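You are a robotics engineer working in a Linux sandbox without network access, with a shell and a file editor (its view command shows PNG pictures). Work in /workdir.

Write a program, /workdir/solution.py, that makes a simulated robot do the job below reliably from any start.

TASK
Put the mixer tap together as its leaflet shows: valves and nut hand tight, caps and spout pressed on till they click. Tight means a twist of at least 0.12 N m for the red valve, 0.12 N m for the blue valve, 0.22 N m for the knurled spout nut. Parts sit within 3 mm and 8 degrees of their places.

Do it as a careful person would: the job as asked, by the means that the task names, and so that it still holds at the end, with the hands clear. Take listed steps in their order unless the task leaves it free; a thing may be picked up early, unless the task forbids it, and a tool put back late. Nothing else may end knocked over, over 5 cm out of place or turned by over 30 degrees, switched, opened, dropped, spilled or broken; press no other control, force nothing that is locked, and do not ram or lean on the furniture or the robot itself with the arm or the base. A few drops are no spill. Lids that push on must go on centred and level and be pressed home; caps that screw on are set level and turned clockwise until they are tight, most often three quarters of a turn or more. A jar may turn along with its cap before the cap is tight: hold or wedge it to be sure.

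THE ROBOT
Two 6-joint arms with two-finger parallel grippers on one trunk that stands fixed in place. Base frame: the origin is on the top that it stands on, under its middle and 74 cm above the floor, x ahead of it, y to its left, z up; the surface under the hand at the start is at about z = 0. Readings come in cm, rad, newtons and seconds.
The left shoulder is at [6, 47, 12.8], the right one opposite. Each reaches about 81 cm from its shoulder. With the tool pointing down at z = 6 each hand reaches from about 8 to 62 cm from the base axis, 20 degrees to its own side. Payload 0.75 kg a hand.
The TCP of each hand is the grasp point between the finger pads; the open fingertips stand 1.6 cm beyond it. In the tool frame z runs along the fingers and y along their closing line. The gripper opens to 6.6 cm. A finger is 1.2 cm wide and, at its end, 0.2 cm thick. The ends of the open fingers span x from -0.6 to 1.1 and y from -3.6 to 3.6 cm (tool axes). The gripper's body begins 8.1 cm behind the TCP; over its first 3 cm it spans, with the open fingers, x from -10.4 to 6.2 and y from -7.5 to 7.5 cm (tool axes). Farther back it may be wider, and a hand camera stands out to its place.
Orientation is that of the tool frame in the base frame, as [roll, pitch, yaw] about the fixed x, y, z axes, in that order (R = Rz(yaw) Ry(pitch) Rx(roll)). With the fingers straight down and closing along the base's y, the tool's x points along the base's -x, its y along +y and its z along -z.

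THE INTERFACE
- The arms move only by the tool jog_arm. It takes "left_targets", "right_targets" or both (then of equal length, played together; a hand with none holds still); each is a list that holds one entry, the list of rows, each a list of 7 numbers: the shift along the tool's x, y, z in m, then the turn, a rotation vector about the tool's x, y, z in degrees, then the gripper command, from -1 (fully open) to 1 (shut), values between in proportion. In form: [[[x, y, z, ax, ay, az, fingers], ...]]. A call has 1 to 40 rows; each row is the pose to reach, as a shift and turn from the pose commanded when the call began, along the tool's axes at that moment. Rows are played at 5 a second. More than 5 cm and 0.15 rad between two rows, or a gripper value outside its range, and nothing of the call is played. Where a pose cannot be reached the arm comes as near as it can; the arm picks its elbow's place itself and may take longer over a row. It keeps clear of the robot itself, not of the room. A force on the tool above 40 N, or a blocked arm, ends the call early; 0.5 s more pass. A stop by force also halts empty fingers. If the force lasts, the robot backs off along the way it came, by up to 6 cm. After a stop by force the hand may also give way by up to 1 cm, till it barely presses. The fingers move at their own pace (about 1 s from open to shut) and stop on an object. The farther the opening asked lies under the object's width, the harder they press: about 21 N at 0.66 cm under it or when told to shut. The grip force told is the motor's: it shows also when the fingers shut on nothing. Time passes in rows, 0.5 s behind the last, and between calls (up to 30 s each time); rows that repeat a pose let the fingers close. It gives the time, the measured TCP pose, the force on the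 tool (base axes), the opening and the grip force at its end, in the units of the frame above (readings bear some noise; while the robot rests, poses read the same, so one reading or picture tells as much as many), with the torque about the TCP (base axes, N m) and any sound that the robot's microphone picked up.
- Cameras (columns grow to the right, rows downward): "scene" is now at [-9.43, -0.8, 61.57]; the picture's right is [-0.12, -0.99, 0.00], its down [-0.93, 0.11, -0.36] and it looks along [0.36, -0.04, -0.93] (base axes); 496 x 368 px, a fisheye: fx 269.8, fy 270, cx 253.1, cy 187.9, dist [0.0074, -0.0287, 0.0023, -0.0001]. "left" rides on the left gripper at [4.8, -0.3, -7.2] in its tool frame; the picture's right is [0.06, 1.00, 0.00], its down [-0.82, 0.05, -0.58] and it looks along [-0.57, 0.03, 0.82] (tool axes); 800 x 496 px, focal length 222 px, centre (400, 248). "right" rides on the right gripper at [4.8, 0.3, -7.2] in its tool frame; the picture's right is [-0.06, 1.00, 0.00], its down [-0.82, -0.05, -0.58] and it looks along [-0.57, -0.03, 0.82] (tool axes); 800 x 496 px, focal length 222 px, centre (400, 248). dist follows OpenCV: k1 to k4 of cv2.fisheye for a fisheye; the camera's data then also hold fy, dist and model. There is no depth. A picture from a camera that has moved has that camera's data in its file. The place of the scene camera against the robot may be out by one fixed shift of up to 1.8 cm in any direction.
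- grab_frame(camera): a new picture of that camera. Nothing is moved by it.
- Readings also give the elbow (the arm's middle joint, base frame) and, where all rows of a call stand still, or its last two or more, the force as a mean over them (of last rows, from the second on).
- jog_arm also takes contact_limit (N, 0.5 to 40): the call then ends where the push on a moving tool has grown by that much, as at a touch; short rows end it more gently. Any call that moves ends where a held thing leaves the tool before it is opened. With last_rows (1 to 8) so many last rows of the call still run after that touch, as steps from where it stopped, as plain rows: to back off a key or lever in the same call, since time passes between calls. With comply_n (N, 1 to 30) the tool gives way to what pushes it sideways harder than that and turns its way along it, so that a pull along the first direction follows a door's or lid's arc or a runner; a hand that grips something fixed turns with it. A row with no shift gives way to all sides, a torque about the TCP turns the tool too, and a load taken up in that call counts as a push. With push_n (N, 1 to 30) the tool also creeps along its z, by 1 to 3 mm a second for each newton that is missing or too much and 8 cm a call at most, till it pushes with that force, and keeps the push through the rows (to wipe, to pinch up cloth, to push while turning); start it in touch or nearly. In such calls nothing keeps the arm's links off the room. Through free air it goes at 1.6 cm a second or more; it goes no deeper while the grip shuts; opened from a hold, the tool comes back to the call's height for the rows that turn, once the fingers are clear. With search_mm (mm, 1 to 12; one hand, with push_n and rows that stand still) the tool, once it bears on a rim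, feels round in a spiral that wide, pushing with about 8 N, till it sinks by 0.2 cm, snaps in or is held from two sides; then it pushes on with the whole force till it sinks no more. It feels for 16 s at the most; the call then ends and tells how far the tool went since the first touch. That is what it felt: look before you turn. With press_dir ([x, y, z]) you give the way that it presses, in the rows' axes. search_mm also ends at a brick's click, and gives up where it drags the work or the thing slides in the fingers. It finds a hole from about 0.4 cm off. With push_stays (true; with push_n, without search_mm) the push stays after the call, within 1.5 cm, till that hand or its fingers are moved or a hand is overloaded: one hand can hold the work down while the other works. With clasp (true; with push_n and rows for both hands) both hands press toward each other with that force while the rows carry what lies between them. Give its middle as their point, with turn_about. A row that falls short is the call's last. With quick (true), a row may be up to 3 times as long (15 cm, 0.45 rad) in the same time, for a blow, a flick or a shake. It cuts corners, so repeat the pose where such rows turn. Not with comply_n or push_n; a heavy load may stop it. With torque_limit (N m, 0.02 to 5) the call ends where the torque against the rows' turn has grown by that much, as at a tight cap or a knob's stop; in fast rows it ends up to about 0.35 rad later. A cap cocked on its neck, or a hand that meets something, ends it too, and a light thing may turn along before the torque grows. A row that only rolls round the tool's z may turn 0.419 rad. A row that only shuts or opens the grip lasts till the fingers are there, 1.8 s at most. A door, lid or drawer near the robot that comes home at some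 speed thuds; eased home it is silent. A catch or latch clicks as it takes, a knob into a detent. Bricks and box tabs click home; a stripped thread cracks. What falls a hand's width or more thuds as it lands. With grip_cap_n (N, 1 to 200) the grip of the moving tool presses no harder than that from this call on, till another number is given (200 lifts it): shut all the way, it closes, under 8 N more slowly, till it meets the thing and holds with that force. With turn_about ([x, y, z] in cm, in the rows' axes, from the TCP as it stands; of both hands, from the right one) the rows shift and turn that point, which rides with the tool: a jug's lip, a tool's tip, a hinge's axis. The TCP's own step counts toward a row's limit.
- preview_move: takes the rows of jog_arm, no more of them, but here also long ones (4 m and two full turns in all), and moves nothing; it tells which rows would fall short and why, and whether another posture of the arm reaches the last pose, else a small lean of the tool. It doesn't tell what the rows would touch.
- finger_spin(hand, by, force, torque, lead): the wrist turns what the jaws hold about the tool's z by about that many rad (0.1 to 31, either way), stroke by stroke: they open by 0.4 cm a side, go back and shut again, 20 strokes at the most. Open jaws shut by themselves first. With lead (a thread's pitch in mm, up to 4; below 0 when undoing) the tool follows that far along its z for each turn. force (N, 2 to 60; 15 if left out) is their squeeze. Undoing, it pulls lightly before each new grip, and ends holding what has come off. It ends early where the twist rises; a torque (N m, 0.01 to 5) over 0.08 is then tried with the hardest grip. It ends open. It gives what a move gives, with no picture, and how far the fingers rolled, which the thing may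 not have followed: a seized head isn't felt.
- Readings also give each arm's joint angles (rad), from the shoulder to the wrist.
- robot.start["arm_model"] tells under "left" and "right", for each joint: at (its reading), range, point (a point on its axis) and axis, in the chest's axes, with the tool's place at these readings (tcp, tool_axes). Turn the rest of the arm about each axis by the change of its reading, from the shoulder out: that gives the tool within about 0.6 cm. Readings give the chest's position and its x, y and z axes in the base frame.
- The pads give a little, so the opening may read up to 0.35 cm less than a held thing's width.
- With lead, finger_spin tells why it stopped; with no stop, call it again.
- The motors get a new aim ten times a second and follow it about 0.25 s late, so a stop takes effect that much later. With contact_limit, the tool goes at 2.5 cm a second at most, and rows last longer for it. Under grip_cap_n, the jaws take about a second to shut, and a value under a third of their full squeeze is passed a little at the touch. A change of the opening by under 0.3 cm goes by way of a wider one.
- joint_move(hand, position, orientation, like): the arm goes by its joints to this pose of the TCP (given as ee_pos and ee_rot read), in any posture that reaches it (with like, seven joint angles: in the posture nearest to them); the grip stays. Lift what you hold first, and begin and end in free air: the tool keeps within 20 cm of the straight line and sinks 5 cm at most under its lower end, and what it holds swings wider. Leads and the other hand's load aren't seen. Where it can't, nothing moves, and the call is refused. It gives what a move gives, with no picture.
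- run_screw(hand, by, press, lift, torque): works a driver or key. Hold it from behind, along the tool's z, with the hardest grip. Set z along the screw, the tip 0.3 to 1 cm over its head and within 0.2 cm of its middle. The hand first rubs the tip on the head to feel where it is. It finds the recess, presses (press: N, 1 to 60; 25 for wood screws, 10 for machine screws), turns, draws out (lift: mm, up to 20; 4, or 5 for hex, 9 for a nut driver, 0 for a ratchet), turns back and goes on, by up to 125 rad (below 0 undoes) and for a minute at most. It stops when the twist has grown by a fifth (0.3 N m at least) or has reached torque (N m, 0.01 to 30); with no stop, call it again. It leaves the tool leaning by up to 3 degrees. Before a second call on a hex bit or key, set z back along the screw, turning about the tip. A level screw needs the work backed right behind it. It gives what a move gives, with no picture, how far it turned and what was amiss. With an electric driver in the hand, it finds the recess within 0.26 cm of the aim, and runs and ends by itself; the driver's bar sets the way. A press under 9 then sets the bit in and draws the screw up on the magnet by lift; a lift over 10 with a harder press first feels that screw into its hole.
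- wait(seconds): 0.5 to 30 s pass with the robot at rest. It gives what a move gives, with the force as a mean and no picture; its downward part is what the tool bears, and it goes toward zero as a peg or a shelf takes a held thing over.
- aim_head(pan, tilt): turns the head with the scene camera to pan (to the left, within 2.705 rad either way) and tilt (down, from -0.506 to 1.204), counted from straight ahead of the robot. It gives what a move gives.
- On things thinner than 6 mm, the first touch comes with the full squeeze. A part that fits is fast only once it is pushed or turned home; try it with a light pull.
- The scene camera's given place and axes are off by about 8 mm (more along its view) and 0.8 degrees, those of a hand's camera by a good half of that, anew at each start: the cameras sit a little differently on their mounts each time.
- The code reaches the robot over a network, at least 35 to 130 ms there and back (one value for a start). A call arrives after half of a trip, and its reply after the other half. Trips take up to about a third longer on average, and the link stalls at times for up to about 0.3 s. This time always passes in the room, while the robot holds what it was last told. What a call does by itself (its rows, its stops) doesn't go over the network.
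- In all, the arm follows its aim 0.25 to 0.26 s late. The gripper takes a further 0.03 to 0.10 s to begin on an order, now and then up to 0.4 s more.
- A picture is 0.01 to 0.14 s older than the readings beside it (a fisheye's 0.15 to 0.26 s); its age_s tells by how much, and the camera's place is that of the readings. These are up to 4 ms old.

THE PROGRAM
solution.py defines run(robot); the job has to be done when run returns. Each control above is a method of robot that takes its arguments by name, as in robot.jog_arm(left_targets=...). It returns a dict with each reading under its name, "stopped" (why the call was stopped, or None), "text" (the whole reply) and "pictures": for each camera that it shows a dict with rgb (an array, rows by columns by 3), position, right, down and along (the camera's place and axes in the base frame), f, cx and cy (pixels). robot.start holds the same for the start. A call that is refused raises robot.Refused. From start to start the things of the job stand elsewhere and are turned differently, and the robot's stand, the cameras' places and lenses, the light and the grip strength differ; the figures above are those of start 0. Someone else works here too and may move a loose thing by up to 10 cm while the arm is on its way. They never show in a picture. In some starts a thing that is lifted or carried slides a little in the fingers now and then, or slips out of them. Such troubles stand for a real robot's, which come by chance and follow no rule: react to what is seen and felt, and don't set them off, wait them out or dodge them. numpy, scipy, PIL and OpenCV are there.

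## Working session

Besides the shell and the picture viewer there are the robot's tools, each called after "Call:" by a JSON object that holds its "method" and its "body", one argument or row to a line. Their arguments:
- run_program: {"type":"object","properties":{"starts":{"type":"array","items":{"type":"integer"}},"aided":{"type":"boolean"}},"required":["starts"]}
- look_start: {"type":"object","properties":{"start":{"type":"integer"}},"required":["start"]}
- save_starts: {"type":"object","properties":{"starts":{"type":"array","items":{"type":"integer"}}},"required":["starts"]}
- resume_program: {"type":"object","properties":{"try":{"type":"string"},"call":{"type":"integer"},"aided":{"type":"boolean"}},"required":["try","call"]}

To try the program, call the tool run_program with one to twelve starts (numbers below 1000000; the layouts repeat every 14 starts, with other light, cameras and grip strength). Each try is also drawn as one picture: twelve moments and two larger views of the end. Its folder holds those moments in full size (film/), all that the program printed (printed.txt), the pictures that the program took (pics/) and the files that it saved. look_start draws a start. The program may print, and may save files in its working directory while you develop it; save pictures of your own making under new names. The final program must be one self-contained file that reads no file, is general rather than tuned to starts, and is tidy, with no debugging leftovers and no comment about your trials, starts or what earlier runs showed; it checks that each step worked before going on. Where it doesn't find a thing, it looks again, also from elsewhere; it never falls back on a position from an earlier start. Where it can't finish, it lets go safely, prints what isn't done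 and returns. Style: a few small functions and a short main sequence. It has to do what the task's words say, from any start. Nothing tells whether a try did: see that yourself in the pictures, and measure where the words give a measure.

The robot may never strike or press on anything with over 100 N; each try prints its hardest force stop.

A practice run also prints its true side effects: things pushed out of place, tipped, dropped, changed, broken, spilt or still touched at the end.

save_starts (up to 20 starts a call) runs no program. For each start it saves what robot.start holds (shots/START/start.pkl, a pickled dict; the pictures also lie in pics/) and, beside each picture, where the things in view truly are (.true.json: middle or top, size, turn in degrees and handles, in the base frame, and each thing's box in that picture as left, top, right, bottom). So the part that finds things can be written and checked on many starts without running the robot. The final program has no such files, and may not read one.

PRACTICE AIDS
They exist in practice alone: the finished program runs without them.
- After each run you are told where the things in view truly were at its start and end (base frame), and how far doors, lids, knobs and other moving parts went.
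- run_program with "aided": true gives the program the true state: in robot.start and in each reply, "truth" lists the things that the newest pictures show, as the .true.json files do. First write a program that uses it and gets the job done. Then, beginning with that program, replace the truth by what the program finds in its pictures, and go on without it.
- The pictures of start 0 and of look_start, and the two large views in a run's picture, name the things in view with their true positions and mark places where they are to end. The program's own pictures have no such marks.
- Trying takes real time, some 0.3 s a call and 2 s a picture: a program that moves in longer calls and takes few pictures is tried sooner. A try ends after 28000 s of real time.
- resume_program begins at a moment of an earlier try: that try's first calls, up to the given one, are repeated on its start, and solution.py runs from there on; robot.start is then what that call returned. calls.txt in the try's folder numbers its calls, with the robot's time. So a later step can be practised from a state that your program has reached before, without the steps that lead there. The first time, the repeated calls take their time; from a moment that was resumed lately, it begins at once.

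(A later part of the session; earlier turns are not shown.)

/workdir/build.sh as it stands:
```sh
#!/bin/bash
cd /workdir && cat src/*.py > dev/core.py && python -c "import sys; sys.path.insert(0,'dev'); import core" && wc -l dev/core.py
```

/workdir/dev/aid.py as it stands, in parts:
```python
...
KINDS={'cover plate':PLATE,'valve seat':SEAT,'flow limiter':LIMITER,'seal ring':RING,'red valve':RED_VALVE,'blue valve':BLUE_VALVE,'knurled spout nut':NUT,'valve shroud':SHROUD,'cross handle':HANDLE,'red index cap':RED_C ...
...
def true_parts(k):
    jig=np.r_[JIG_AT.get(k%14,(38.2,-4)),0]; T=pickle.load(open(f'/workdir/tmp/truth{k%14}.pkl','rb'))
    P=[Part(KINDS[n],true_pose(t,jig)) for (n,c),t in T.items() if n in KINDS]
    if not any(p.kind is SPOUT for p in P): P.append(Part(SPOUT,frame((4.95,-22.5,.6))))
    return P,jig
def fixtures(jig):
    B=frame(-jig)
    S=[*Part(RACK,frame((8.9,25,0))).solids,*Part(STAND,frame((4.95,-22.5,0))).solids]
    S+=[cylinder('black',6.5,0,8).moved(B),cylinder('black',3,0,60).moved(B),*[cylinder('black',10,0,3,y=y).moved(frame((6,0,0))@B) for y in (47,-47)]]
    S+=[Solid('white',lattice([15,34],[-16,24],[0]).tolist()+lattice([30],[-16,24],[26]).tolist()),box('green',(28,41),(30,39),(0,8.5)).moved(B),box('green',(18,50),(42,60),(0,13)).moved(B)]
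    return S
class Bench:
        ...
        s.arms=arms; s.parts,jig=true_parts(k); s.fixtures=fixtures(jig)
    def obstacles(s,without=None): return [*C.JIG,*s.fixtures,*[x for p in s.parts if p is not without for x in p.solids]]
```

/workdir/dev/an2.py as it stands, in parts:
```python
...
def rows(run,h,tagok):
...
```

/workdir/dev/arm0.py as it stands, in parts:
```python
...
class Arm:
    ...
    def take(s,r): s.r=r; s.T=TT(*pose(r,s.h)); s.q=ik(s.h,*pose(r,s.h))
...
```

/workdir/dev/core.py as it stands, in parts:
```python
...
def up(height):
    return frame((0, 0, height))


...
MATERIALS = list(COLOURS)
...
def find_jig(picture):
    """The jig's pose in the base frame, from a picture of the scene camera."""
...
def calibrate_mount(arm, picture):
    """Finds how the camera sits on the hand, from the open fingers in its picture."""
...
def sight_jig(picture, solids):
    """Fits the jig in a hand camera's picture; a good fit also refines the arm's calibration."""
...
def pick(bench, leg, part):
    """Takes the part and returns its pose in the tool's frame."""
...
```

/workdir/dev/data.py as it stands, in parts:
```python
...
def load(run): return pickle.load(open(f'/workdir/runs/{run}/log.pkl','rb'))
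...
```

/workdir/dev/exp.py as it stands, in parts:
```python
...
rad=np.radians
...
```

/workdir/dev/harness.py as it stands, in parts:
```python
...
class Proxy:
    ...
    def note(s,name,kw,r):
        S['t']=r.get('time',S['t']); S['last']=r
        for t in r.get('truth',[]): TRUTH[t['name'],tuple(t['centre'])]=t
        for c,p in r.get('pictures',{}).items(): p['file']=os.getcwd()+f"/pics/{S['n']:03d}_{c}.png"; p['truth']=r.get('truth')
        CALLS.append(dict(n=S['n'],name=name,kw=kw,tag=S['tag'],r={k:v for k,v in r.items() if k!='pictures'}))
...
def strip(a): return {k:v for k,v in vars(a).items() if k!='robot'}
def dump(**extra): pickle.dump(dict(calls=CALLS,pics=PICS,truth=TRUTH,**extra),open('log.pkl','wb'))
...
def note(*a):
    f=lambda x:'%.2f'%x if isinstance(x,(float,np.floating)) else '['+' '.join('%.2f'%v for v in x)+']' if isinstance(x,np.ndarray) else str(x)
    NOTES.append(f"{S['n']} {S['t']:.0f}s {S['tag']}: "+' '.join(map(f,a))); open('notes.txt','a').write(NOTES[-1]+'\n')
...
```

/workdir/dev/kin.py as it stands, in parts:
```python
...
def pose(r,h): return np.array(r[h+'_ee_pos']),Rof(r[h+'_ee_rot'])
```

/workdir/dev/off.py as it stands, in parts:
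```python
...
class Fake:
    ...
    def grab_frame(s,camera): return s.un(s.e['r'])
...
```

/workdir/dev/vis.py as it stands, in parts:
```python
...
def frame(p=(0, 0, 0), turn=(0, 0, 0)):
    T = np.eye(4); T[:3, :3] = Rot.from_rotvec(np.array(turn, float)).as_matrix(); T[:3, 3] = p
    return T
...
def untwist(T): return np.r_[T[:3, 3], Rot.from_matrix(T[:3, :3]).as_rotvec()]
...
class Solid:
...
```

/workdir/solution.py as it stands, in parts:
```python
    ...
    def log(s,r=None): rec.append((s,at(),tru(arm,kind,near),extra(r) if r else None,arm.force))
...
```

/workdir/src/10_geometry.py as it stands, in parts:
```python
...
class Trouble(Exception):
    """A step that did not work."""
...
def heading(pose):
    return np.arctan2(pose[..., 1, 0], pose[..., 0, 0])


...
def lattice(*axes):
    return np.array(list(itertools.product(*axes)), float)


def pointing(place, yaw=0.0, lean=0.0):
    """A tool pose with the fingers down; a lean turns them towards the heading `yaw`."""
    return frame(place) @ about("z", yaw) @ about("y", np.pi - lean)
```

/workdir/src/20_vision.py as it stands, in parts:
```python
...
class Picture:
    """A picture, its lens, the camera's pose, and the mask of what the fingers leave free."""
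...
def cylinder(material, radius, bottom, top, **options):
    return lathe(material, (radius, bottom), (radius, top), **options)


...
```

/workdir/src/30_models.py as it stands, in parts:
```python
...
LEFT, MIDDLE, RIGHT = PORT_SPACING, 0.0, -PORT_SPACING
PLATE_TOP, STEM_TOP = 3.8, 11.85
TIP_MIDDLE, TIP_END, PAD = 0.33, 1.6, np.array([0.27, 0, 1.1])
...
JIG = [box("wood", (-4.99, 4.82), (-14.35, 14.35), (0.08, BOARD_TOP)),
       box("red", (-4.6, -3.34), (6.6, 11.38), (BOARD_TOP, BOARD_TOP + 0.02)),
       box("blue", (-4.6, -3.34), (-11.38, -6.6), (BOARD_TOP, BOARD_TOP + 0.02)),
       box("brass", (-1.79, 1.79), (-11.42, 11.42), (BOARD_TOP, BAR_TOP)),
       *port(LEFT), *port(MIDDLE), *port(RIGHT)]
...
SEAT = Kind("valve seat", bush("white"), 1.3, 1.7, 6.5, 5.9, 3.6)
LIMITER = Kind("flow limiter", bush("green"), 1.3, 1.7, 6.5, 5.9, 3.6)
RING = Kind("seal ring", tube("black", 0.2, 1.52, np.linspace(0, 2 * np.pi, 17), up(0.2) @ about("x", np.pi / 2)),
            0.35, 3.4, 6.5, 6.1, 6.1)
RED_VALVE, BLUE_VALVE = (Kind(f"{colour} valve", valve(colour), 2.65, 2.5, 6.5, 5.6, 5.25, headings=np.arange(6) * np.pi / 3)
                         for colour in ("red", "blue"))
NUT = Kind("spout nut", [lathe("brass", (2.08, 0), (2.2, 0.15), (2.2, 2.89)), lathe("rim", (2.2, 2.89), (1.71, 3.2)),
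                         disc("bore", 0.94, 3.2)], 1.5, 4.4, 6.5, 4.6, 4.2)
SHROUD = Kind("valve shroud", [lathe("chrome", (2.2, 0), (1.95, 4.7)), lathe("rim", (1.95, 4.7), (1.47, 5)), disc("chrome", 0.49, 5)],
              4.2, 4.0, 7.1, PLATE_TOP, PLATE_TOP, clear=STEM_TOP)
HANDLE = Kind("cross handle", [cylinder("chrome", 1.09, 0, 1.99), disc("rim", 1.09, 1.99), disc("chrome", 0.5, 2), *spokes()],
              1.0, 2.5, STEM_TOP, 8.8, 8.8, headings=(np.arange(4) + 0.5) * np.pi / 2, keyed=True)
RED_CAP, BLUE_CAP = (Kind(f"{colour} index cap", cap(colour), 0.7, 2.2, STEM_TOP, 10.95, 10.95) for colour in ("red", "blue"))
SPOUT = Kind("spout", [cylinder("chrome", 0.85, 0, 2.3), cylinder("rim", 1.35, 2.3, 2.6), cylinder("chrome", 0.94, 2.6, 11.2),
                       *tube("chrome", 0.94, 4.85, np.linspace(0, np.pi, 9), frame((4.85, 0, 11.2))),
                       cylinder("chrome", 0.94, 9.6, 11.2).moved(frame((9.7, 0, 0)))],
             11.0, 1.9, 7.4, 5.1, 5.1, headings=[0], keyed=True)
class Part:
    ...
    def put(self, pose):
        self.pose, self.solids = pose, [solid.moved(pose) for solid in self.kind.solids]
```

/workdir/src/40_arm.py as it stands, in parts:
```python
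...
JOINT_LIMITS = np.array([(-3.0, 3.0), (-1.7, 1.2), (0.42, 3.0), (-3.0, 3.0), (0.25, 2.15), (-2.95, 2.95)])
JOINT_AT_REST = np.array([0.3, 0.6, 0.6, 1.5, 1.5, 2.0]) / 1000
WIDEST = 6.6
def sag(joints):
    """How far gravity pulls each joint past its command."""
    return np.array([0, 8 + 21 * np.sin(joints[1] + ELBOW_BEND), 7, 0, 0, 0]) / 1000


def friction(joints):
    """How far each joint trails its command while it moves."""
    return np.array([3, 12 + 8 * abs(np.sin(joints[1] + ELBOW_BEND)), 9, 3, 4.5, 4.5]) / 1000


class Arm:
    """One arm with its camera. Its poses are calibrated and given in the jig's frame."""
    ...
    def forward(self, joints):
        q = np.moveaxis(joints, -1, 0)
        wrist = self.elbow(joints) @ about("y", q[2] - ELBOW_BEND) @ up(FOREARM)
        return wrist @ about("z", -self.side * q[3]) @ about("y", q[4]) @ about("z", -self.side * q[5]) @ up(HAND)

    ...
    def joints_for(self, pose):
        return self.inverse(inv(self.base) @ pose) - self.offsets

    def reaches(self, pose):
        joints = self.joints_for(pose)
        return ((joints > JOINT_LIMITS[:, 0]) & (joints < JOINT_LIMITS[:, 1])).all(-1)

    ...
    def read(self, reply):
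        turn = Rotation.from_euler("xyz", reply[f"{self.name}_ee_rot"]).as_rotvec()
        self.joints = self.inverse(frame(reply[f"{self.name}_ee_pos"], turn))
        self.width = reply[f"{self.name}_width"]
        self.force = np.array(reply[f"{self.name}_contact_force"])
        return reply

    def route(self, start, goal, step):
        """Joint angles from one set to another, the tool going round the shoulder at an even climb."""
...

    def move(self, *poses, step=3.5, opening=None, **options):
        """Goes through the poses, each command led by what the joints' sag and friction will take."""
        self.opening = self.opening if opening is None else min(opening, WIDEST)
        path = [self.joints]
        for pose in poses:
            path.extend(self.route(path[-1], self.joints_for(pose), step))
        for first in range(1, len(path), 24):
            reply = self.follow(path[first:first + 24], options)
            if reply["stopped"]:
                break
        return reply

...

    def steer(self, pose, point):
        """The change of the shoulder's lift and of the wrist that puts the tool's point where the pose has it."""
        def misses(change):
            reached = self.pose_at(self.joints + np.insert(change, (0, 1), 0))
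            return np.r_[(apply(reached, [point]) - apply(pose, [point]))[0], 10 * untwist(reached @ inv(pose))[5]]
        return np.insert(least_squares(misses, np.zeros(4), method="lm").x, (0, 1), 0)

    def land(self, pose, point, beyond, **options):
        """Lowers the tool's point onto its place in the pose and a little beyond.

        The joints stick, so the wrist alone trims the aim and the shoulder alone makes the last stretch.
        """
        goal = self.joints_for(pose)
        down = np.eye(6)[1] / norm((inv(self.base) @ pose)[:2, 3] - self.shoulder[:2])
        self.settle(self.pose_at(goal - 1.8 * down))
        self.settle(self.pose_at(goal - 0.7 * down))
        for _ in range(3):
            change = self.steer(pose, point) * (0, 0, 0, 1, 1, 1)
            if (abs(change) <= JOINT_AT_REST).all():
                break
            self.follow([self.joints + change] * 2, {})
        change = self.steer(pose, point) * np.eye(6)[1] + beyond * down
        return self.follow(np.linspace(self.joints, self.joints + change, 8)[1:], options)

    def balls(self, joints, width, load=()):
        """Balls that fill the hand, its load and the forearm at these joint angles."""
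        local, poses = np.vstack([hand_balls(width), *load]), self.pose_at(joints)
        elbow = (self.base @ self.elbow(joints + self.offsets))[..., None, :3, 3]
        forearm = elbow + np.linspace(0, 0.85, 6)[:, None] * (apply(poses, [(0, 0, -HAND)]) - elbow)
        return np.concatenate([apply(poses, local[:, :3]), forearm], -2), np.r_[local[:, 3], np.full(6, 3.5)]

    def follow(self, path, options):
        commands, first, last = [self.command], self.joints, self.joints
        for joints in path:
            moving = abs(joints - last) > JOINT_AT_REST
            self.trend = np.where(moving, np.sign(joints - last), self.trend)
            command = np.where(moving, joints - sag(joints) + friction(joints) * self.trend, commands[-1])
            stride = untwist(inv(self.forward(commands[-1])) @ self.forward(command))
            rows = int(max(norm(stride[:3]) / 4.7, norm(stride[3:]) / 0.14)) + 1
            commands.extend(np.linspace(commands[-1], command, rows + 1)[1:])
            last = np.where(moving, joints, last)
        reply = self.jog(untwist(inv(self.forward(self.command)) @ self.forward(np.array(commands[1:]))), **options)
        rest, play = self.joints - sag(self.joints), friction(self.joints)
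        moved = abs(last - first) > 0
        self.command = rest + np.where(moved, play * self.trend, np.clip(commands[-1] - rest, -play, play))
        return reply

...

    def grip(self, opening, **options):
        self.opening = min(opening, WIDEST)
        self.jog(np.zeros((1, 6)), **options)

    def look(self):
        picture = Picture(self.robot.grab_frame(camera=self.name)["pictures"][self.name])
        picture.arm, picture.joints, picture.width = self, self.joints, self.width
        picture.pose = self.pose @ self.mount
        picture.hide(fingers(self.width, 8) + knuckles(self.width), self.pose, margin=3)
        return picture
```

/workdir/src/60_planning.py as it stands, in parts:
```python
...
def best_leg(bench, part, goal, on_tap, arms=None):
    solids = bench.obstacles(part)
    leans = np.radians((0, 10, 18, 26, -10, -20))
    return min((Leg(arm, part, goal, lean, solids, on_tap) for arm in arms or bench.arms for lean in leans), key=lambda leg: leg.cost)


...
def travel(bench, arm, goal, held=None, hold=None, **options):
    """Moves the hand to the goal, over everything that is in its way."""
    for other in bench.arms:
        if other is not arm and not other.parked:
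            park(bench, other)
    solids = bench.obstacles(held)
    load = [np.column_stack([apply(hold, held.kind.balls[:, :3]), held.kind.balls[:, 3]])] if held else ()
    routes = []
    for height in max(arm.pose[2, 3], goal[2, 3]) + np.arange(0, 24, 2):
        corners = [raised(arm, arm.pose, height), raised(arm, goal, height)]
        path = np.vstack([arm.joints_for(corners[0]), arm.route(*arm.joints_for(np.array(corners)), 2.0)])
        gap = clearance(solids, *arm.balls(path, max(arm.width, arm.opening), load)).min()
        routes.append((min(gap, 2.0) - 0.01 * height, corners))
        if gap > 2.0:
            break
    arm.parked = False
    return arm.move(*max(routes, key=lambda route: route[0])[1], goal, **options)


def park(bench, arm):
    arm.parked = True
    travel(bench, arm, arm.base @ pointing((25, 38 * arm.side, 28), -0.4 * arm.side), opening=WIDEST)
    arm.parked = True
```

```bash
cd /workdir
python - <<'E'
import sys; sys.path.insert(0,'dev')
from aid import *
for k in range(14):
    P,jig=true_parts(k); print(k,jig[:2],' '.join(f"{p.kind.name.split()[0][:3]}{p.kind.name.split()[-1][:2]}({p.pose[0,3]:.0f},{p.pose[1,3]:.0f}{'' if p.pose[2,3]<.1 else ',%.1f'%p.pose[2,3]}{',%.0f°'%np.degrees(heading(p.pose)) if p.kind is PLATE else ''})" for p in sorted(P,key=lambda p:p.kind.name) if p.kind not in (RING,SPOUT)))
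P,jig=true_parts(0); print([(p.kind.name,p.pose[:3,3]) for p in P if p.kind in (RING,SPOUT)])
E
```

```text
0 [33.2 -4. ] bluca(-20,-23) bluva(16,-12) covpl(-28,-12,-74°) croha(-6,31) croha(11,2) floli(-10,10) redca(-33,-25) redva(-22,1) sponu(7,-30) valse(-12,-28) valse(-14,-1) valsh(-28,27) valsh(-6,22)
1 [38.2 -4. ] bluca(9,-9) bluva(11,2) covpl(-22,-10,-108°) croha(-12,13) croha(-22,29) floli(9,7) redca(-9,-32) redva(-27,-8,1.3) sponu(2,-37) valse(15,11) valse(24,34) valsh(-13,25) valsh(0,23)
2 [33.2 -9. ] bluca(-15,-37) bluva(10,-10) covpl(-26,-4,96°) croha(-2,25) croha(-12,25) floli(-16,12) redca(-18,-13) redva(-12,-36) sponu(-29,-21) valse(12,-15) valse(9,-4) valsh(-9,3) valsh(-20,21)
3 [38.2 -4. ] bluca(11,-8) bluva(-21,-25) covpl(-18,-9,155°) croha(-20,32) croha(-8,28) redca(-10,-41) redva(-15,-17) sponu(-1,-32) valse(13,4) valse(15,19) valsh(-10,16) valsh(-17,9)
4 [38.2 -4. ] bluca(-23,-32) bluva(-4,-32) covpl(-14,5,12°) croha(-5,31) croha(-17,24) floli(4,28) redca(16,-31) redva(6,-37) sponu(-26,-8) valse(-5,-16) valse(9,-13) valsh(-23,1) valsh(-5,23)
5 [38.2 -4. ] bluca(-16,-13) bluva(8,4) covpl(-19,5,40°) croha(-2,32) croha(-21,22) floli(23,30) redca(-12,-39) redva(-18,-2) sponu(-4,-32) valse(14,20) valse(11,7) valsh(-11,25) valsh(-3,20)
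6 [33.2 -4. ] bluca(-2,-29) bluva(8,-1) covpl(-23,0,2°) croha(-20,26) croha(-13,11) floli(10,7) redca(-20,-28) redva(-11,-32) sponu(10,-9) valse(13,-16) valse(16,6) valsh(-9,27) valsh(-15,-2)
7 [33.2 -9. ] bluca(-26,-23) bluva(-15,-18) covpl(-18,-5,-150°) croha(-14,12) croha(17,37) floli(16,4) redca(-3,-29) redva(-21,-22) sponu(15,-33) valse(9,-15) valse(10,2) valsh(-24,15) valsh(0,32)
8 [38.2 -4. ] bluca(9,-11) bluva(-10,-27) covpl(-24,-1,-166°) croha(-16,17) croha(17,26) floli(7,-17) redca(2,-33) redva(-23,-26) sponu(-5,-43) valse(15,17) valse(-13,9) valsh(12,8) valsh(24,27)
9 [33.2 -9. ] bluca(-10,-30) bluva(4,-35) covpl(-10,-4,-175°) croha(-22,32) croha(-9,18) floli(15,5) redca(-31,-15) redva(7,-30) sponu(-27,-7) valse(10,8) valse(14,-4) valsh(-22,3) valsh(-10,29)
10 [ 38.2 -14. ] bluca(14,-8) bluva(-12,6,1.3) covpl(-11,-5,-1°) croha(-21,0) croha(-11,32) floli(9,-2) redca(-19,-16) redva(-13,-34) sponu(4,-38) valse(16,23) valse(14,-0) valsh(-3,17) valsh(-13,15)
11 [38.2 -4. ] bluca(-27,-2) bluva(7,-7) covpl(-13,-1,-1°) croha(-27,11) croha(14,7) floli(19,24) redca(-6,-39) redva(-1,-37) sponu(-15,-29) valse(-6,7) valsh(-6,25) valsh(-15,29)
12 [38.2 -4. ] bluca(-13,-41) bluva(3,-32) covpl(-13,-1,-3°) croha(-18,29) croha(-2,26) floli(11,-15) redca(-5,-35) redva(-20,6) sponu(-26,-8) valse(12,-2) valse(8,6) valsh(-12,20) valsh(-25,12)
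13 [38.2 -4. ] bluca(-22,-32) bluva(-2,-33) covpl(-24,-2,156°) croha(-18,27) croha(-21,16) floli(2,21) redca(-20,-17) redva(-17,-25) sponu(-29,-27) valse(12,10) valse(-8,-10) valsh(-7,25) valsh(-10,6)
[('seal ring', array([ 9.6, 31.4,  1.5])), ('seal ring', array([ 9.4, 26.2,  1.5])), ('seal ring', array([ 9. , 18.8,  1.5])), ('spout', array([  4.95, -22.5 ,   0.6 ]))]
```

View /workdir/runs/014_start0/film.png

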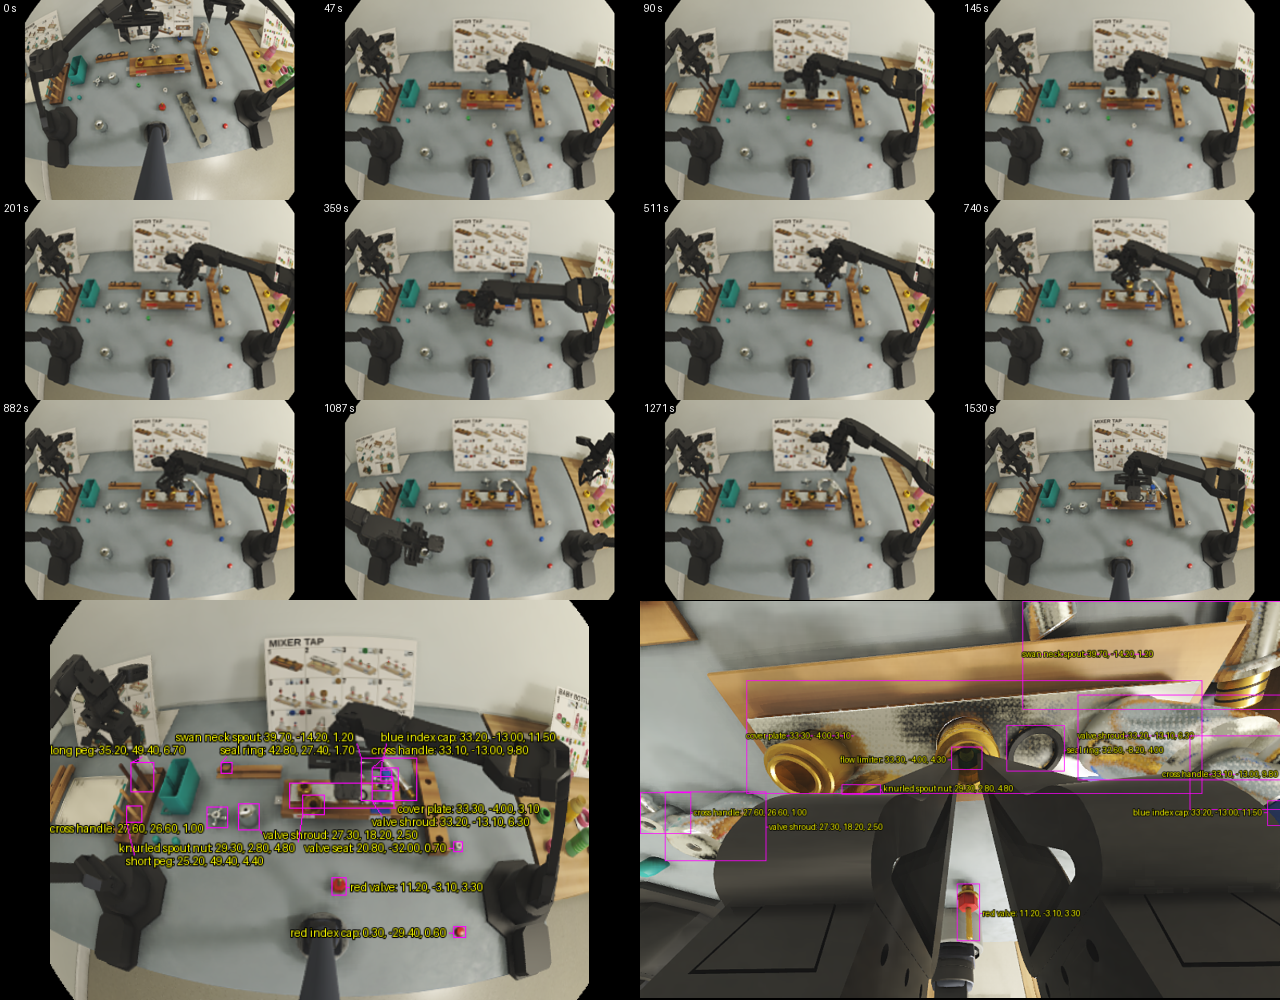

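```bash
cd /workdir; cat > dev/t.py <<'E'
import sys; sys.path.insert(0,'/workdir/dev')
import pickle, glob, numpy as np
np.set_printoptions(precision=2,suppress=True,linewidth=200)
for f in sorted(glob.glob('runs/01[1-4]_*/log.pkl')):
    L=pickle.load(open(f,'rb')); out=[]; grips=0; last=None
    for c in L['calls']:
        r=c['r']
        if c['name']!='jog_arm': continue
        h='left' if 'left_targets' in c['kw'] else 'right'; rows=np.array(c['kw'][h+'_targets'][0])
        if len(rows)==1 and rows[0,6]==1: last=r['time']; grips+=1; F=r[h+'_grasp_force']
        if r['stopped'] and 'left the tool' in r['stopped']: out.append(f"{c['tag']} t+{r['time']-last:.0f} z{r[h+'_ee_pos'][2]:.0f} n{c['n']} {[k for k in c['kw'] if 'target' not in k]} w{r[h+'_width']}")
    print(f[5:-8],'T%.0f'%L['calls'][-1]['r']['time'],'grips',grips,'F',F,out)
for f in sorted(glob.glob('runs/014_*/log.pkl')):
    L=pickle.load(open(f,'rb'))
    for k in ('blue valve','spout nut'):
        S=[s for s in L['SC'] if s[0]==k]
        if S: print(f[5:-8],k,'total %.1f'%S[-1][2],np.array([s[5] for s in S[-6:]]),S[-1][8])
E
python dev/t.py
```

```text
Traceback (most recent call last):
  File "/workdir/dev/t.py", line 12, in <module>
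    print(f[5:-8],'T%.0f'%L['calls'][-1]['r']['time'],'grips',grips,'F',F,out)
                          ~~~~~~~~~~~~~~~~~~~^^^^^^^^
KeyError: 'time'
```

```bash
cd /workdir; sed -i "s/L\['calls'\]\[-1\]\['r'\]\['time'\]/max(c['r'].get('time',0) for c in L['calls'])/" dev/t.py; python dev/t.py
```

```text
011_start12 T971 grips 17 F 32.9 []
011_start4 T1236 grips 19 F 33.3 ['valve shroud -9 t+6 z12 n368 [] w0.67']
011_start9 T1121 grips 18 F 25.6 ['valve shroud -9 t+4 z19 n369 [] w0.02']
012_start13 T228 grips 1 F 19.5 []
012_start4 T218 grips 1 F 25.8 []
013_start13 T220 grips 0 F 25.8 []
013_start2 T219 grips 0 F 25.8 []
013_start4 T232 grips 0 F 25.8 []
013_start7 T211 grips 0 F 25.8 []
014_start0 T1530 grips 28 F 16.3 []
014_start2 T111 grips 1 F 33.2 ['cover plate 0 t+34 z12 n62 [] w0.0']
014_start4 T1294 grips 23 F 33.4 ['spout nut 0 t+3 z12 n518 [] w0.0', 'cross handle -9 t+3 z4 n743 [] w0.01']
014_start5 T128 grips 1 F 33.2 ['cover plate 0 t+54 z11 n87 [] w0.01']
014_start7 T699 grips 9 F 26.3 []
014_start9 T1520 grips 29 F 26.0 ['cover plate 0 t+43 z12 n76 [] w0.0', 'spout nut 0 t+3 z12 n733 [] w0.0']
014_start0 blue valve total 19.9 [0.21 0.24 0.28 0.31 0.38 0.55] [ 0.   0.   5.1  0.  15. ]
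014_start0 spout nut total 4.7 [0.02 0.29 0.45 0.59 0.47 0.64] [ -3.9   6.8   2.2 150.  -84. ]
014_start4 blue valve total 18.9 [0.02 0.14 0.24 0.22 0.39 0.45] [ 0.   0.   5.1  0.  16. ]
014_start4 spout nut total 0.4 [0.58 0.64] [ -17.8   -9.     0.   180.  -140. ]
014_start7 blue valve total 4.2 [0.09 0.14 0.22 0.14 0.07 0.3 ] [ -18.1  -13.    -1.1  104.  -103. ]
014_start9 blue valve total 23.3 [0.31 0.22 0.17 0.09 0.05 0.56] [  0.    0.    5.1   0.  136. ]
014_start9 spout nut total 0.3 [0.95] [-9.1 -3.1 -0.4 90.  95. ]
```

```bash
cd /workdir; python - <<'E'
import re
s=open('src/40_arm.py').read()
a=s.index('    def move(self'); b=s.index('    def steer(')
s=s[:a]+'''    def move(self, *poses, step=3.5, opening=None):
        """Goes through the poses in free air, pausing at each so as not to cut the corner."""
        self.opening = self.opening if opening is None else min(opening, WIDEST)
        path = [self.joints]
        for pose in poses:
            if not self.reaches(pose, slack=0.05):
                raise Trouble(f"a place is out of the {self.name} arm's reach")
            path.extend([path[-1]] * 2 * (len(path) > 1) + [*self.route(path[-1], self.joints_for(pose), step)])
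        stopped = self.follow(path[1:])["stopped"]
        if stopped:
            raise Trouble(f"the {self.name} arm was stopped on its way: {stopped}")

    def settle(self, pose):
        """A slow move that waits till the joints have caught up."""
        path = self.route(self.joints, self.joints_for(pose), 0.8)
        return self.follow([*path, path[-1]])

'''+s[b:]
a=s.index('    def land('); b=s.index('    def balls(')
s=s[:a]+s[b:]
a=s.index('    def follow('); b=s.index('    def grip(')
s=s[:a]+'''    def follow(self, path):
        """Goes through joint angles, each command led by what the joints' sag and friction will take."""
        commands, first, last = [self.command], self.joints, self.joints
        for joints in path:
            moving = abs(joints - last) > JOINT_AT_REST
            self.trend = np.where(moving, np.sign(joints - last), self.trend)
            command = np.where(moving, joints - sag(joints) + friction(joints) * self.trend, commands[-1])
            stride = untwist(inv(self.forward(commands[-1])) @ self.forward(command))
            rows = int(max(norm(stride[:3]) / 4.6, norm(stride[3:]) / 0.135)) + 1
            commands.extend(np.linspace(commands[-1], command, rows + 1)[1:])
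            last = np.where(moving, joints, last)
        for start in range(0, len(commands) - 1, 23):
            poses = self.forward(np.array(commands[start:start + 24]))
            reply = self.jog(untwist(inv(poses[0]) @ poses[1:]))
            if reply["stopped"]:
                break
        rest, play = self.joints - sag(self.joints), friction(self.joints)
        moved = abs(last - first) > 0
        self.command = rest + np.where(moved, play * self.trend, np.clip(commands[-1] - rest, -play, play))
        return reply

    def jog(self, twists, **options):
        grip = 1 - 2 * self.opening / WIDEST
        rows = [[*row[:3] / 100, *np.degrees(row[3:]), grip] for row in np.array(twists, float)]
        return self.read(self.robot.jog_arm(**{f"{self.name}_targets": [np.array(rows).tolist()]}, **options))

'''+s[b:]
s=s.replace('''    def reaches(self, pose):
        joints = self.joints_for(pose)
        return ((joints > JOINT_LIMITS[:, 0]) & (joints < JOINT_LIMITS[:, 1])).all(-1)''','''    def reaches(self, pose, slack=0.0):
        joints = self.joints_for(pose)
        return ((joints > JOINT_LIMITS[:, 0] - slack) & (joints < JOINT_LIMITS[:, 1] + slack)).all(-1)''')
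open('src/40_arm.py','w').write(s)
s=open('src/30_models.py').read()
s=s.replace("2.65, 2.5, 6.5, 5.6, 5.25,","2.65, 2.5, 6.5, 5.6, 5.1,").replace("STEM_TOP, 10.95, 10.95)","STEM_TOP, 10.9, 10.9)").replace("PLATE_TOP, STEM_TOP = 3.8, 11.85","PLATE_TOP, STEM_TOP = 3.8, 11.7")
s=s.replace('''        self.pose, self.solids = pose, [solid.moved(pose) for solid in self.kind.solids]
''','''        self.pose, self.solids = pose, [solid.moved(pose) for solid in self.kind.solids]
        self.hulls = [Solid("black", np.vstack([solid.points, solid.points * (1, 1, 0) - (0, 0, 1)])) for solid in self.solids]
''')
open('src/30_models.py','w').write(s)
E
sed -i 's/for x in p.solids\]\]$/for x in p.hulls]]/' dev/aid.py; sed -i 's/goal, \*\*options)$/goal, **options)/' src/60_planning.py; ./build.sh
cat > solution.py <<'E'
import sys; sys.path.insert(0,'/workdir/dev')
from aid import *
SURVEY=[(30,38,25,0,0),(42,32,24,0,12),(39,17,23,-20,15),(31,16,23,-90,0),(27,13,22,0,0),(18,15,22,-5,-5),(19,17,22,-90,0),(13,23,22,-150,0),(15,29,23,0,0),(27,30,24,80,0)]
NEAR=[(-7,4,15,0,5),(-3,9,14,-80,-5),(0,12,14,-130,0),(-8,12,14,-35,20),(-4,6,16,40,-5),(-3,3,12,-30,-8)]
rng=np.random.default_rng(START)
def far(a):
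    for x,y,z,yaw,lean in SURVEY:
        a.move(a.base@pointing((x,y*a.side,z),rad(yaw*a.side),rad(lean))); yield a.look()
def run(robot):
    robot=Proxy(robot); arms=[Arm(robot,h) for h in ('left','right')]; drops=[]
    try:
        for a in arms: a.move(pointing((25,38*a.side,28),-a.side*.4))
        robot.aim_head(pan=0,tilt=1.0); sc=Picture(robot.grab_frame(camera='scene')['pictures']['scene']); f=find_jig(sc)
        for a in arms:
            B=a.base=a.first_base=inv(frame([*f.pose[:2,3],0],[0,0,heading(f.pose)])); S['tag']='mount'
            calibrate_mount(a,a.look()); S['tag']='survey'
            for p in far(a): sight_jig(p,JIG)
            a.move(pointing((-10,10*a.side,24),-a.side*.8))
            for x,y,z,yaw,lean in NEAR:
                P=pointing((x,y*a.side,z),rad(yaw*a.side),rad(lean))
                if not a.reaches(P): P=frame((-3,3*a.side,0))@P
                if a.reaches(P): a.move(P); sight_jig(a.look(),JIG)
            a.move(pointing((-10,14*a.side,24),-a.side*.8),rest(a))
        if START%14 in (3,11): pickle.dump(TRUTH,open(f'/workdir/tmp/truth{START%14}.pkl','wb'))
        b=Bench(arms,START); b.fixtures=[s for s in b.fixtures if MATERIALS[s.material]!='white']+[Solid('white',lattice([18,34],[-16,24],[0]).tolist()+lattice([32],[-16,24],[26]).tolist())]
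        for kind in [RED_VALVE,SHROUD,NUT,HANDLE,BLUE_CAP,SEAT if START%2 else LIMITER,RING]+[SPOUT]*(START%4==1):
            S['tag']='drop '+kind.name; p=[p for p in b.parts if p.kind is kind][0]
            spot=p.pose[:3,3]*rng.uniform(.45,1)*(1,1,0)+(0,0,kind.clear+1.5)
            leg=best_leg(b,p,frame(spot),False)
            if leg.cost>100: note('skip',leg.cost); continue
            try:
                hold=pick(b,leg,p); a=leg.arm; travel(b,a,leg.goal@inv(hold),p,hold); a.grip(WIDEST); robot.wait(seconds=2)
            except Trouble as e: note(e); leg.arm.grip(WIDEST)
            T=[t for t in leg.arm.look().truth if KINDS.get(t['name']) is kind]; b.parts.remove(p)
            if T:
                t=min(T,key=lambda t:norm(np.array(t['centre'])-JIGAT-spot)); c=np.array(t['centre'])-JIGAT; note('from',spot,'to',c,t['tilt'],t['foot_top_z'])
                b.fixtures.append(cylinder('black',2.5,0,t['foot_top_z'][1]).moved(frame(c*(1,1,0))))
        for a in arms: park(b,a)
        S['tag']='again'
        for a in arms: list(far(a)); a.move(rest(a))
        S['tag']='end'; robot.grab_frame(camera='scene')
    except Exception as e: print(traceback.format_exc()[-400:])
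    finally: dump(arms=[strip(a) for a in arms],scene=sc.data)
E
```

```text
868 dev/core.py
```

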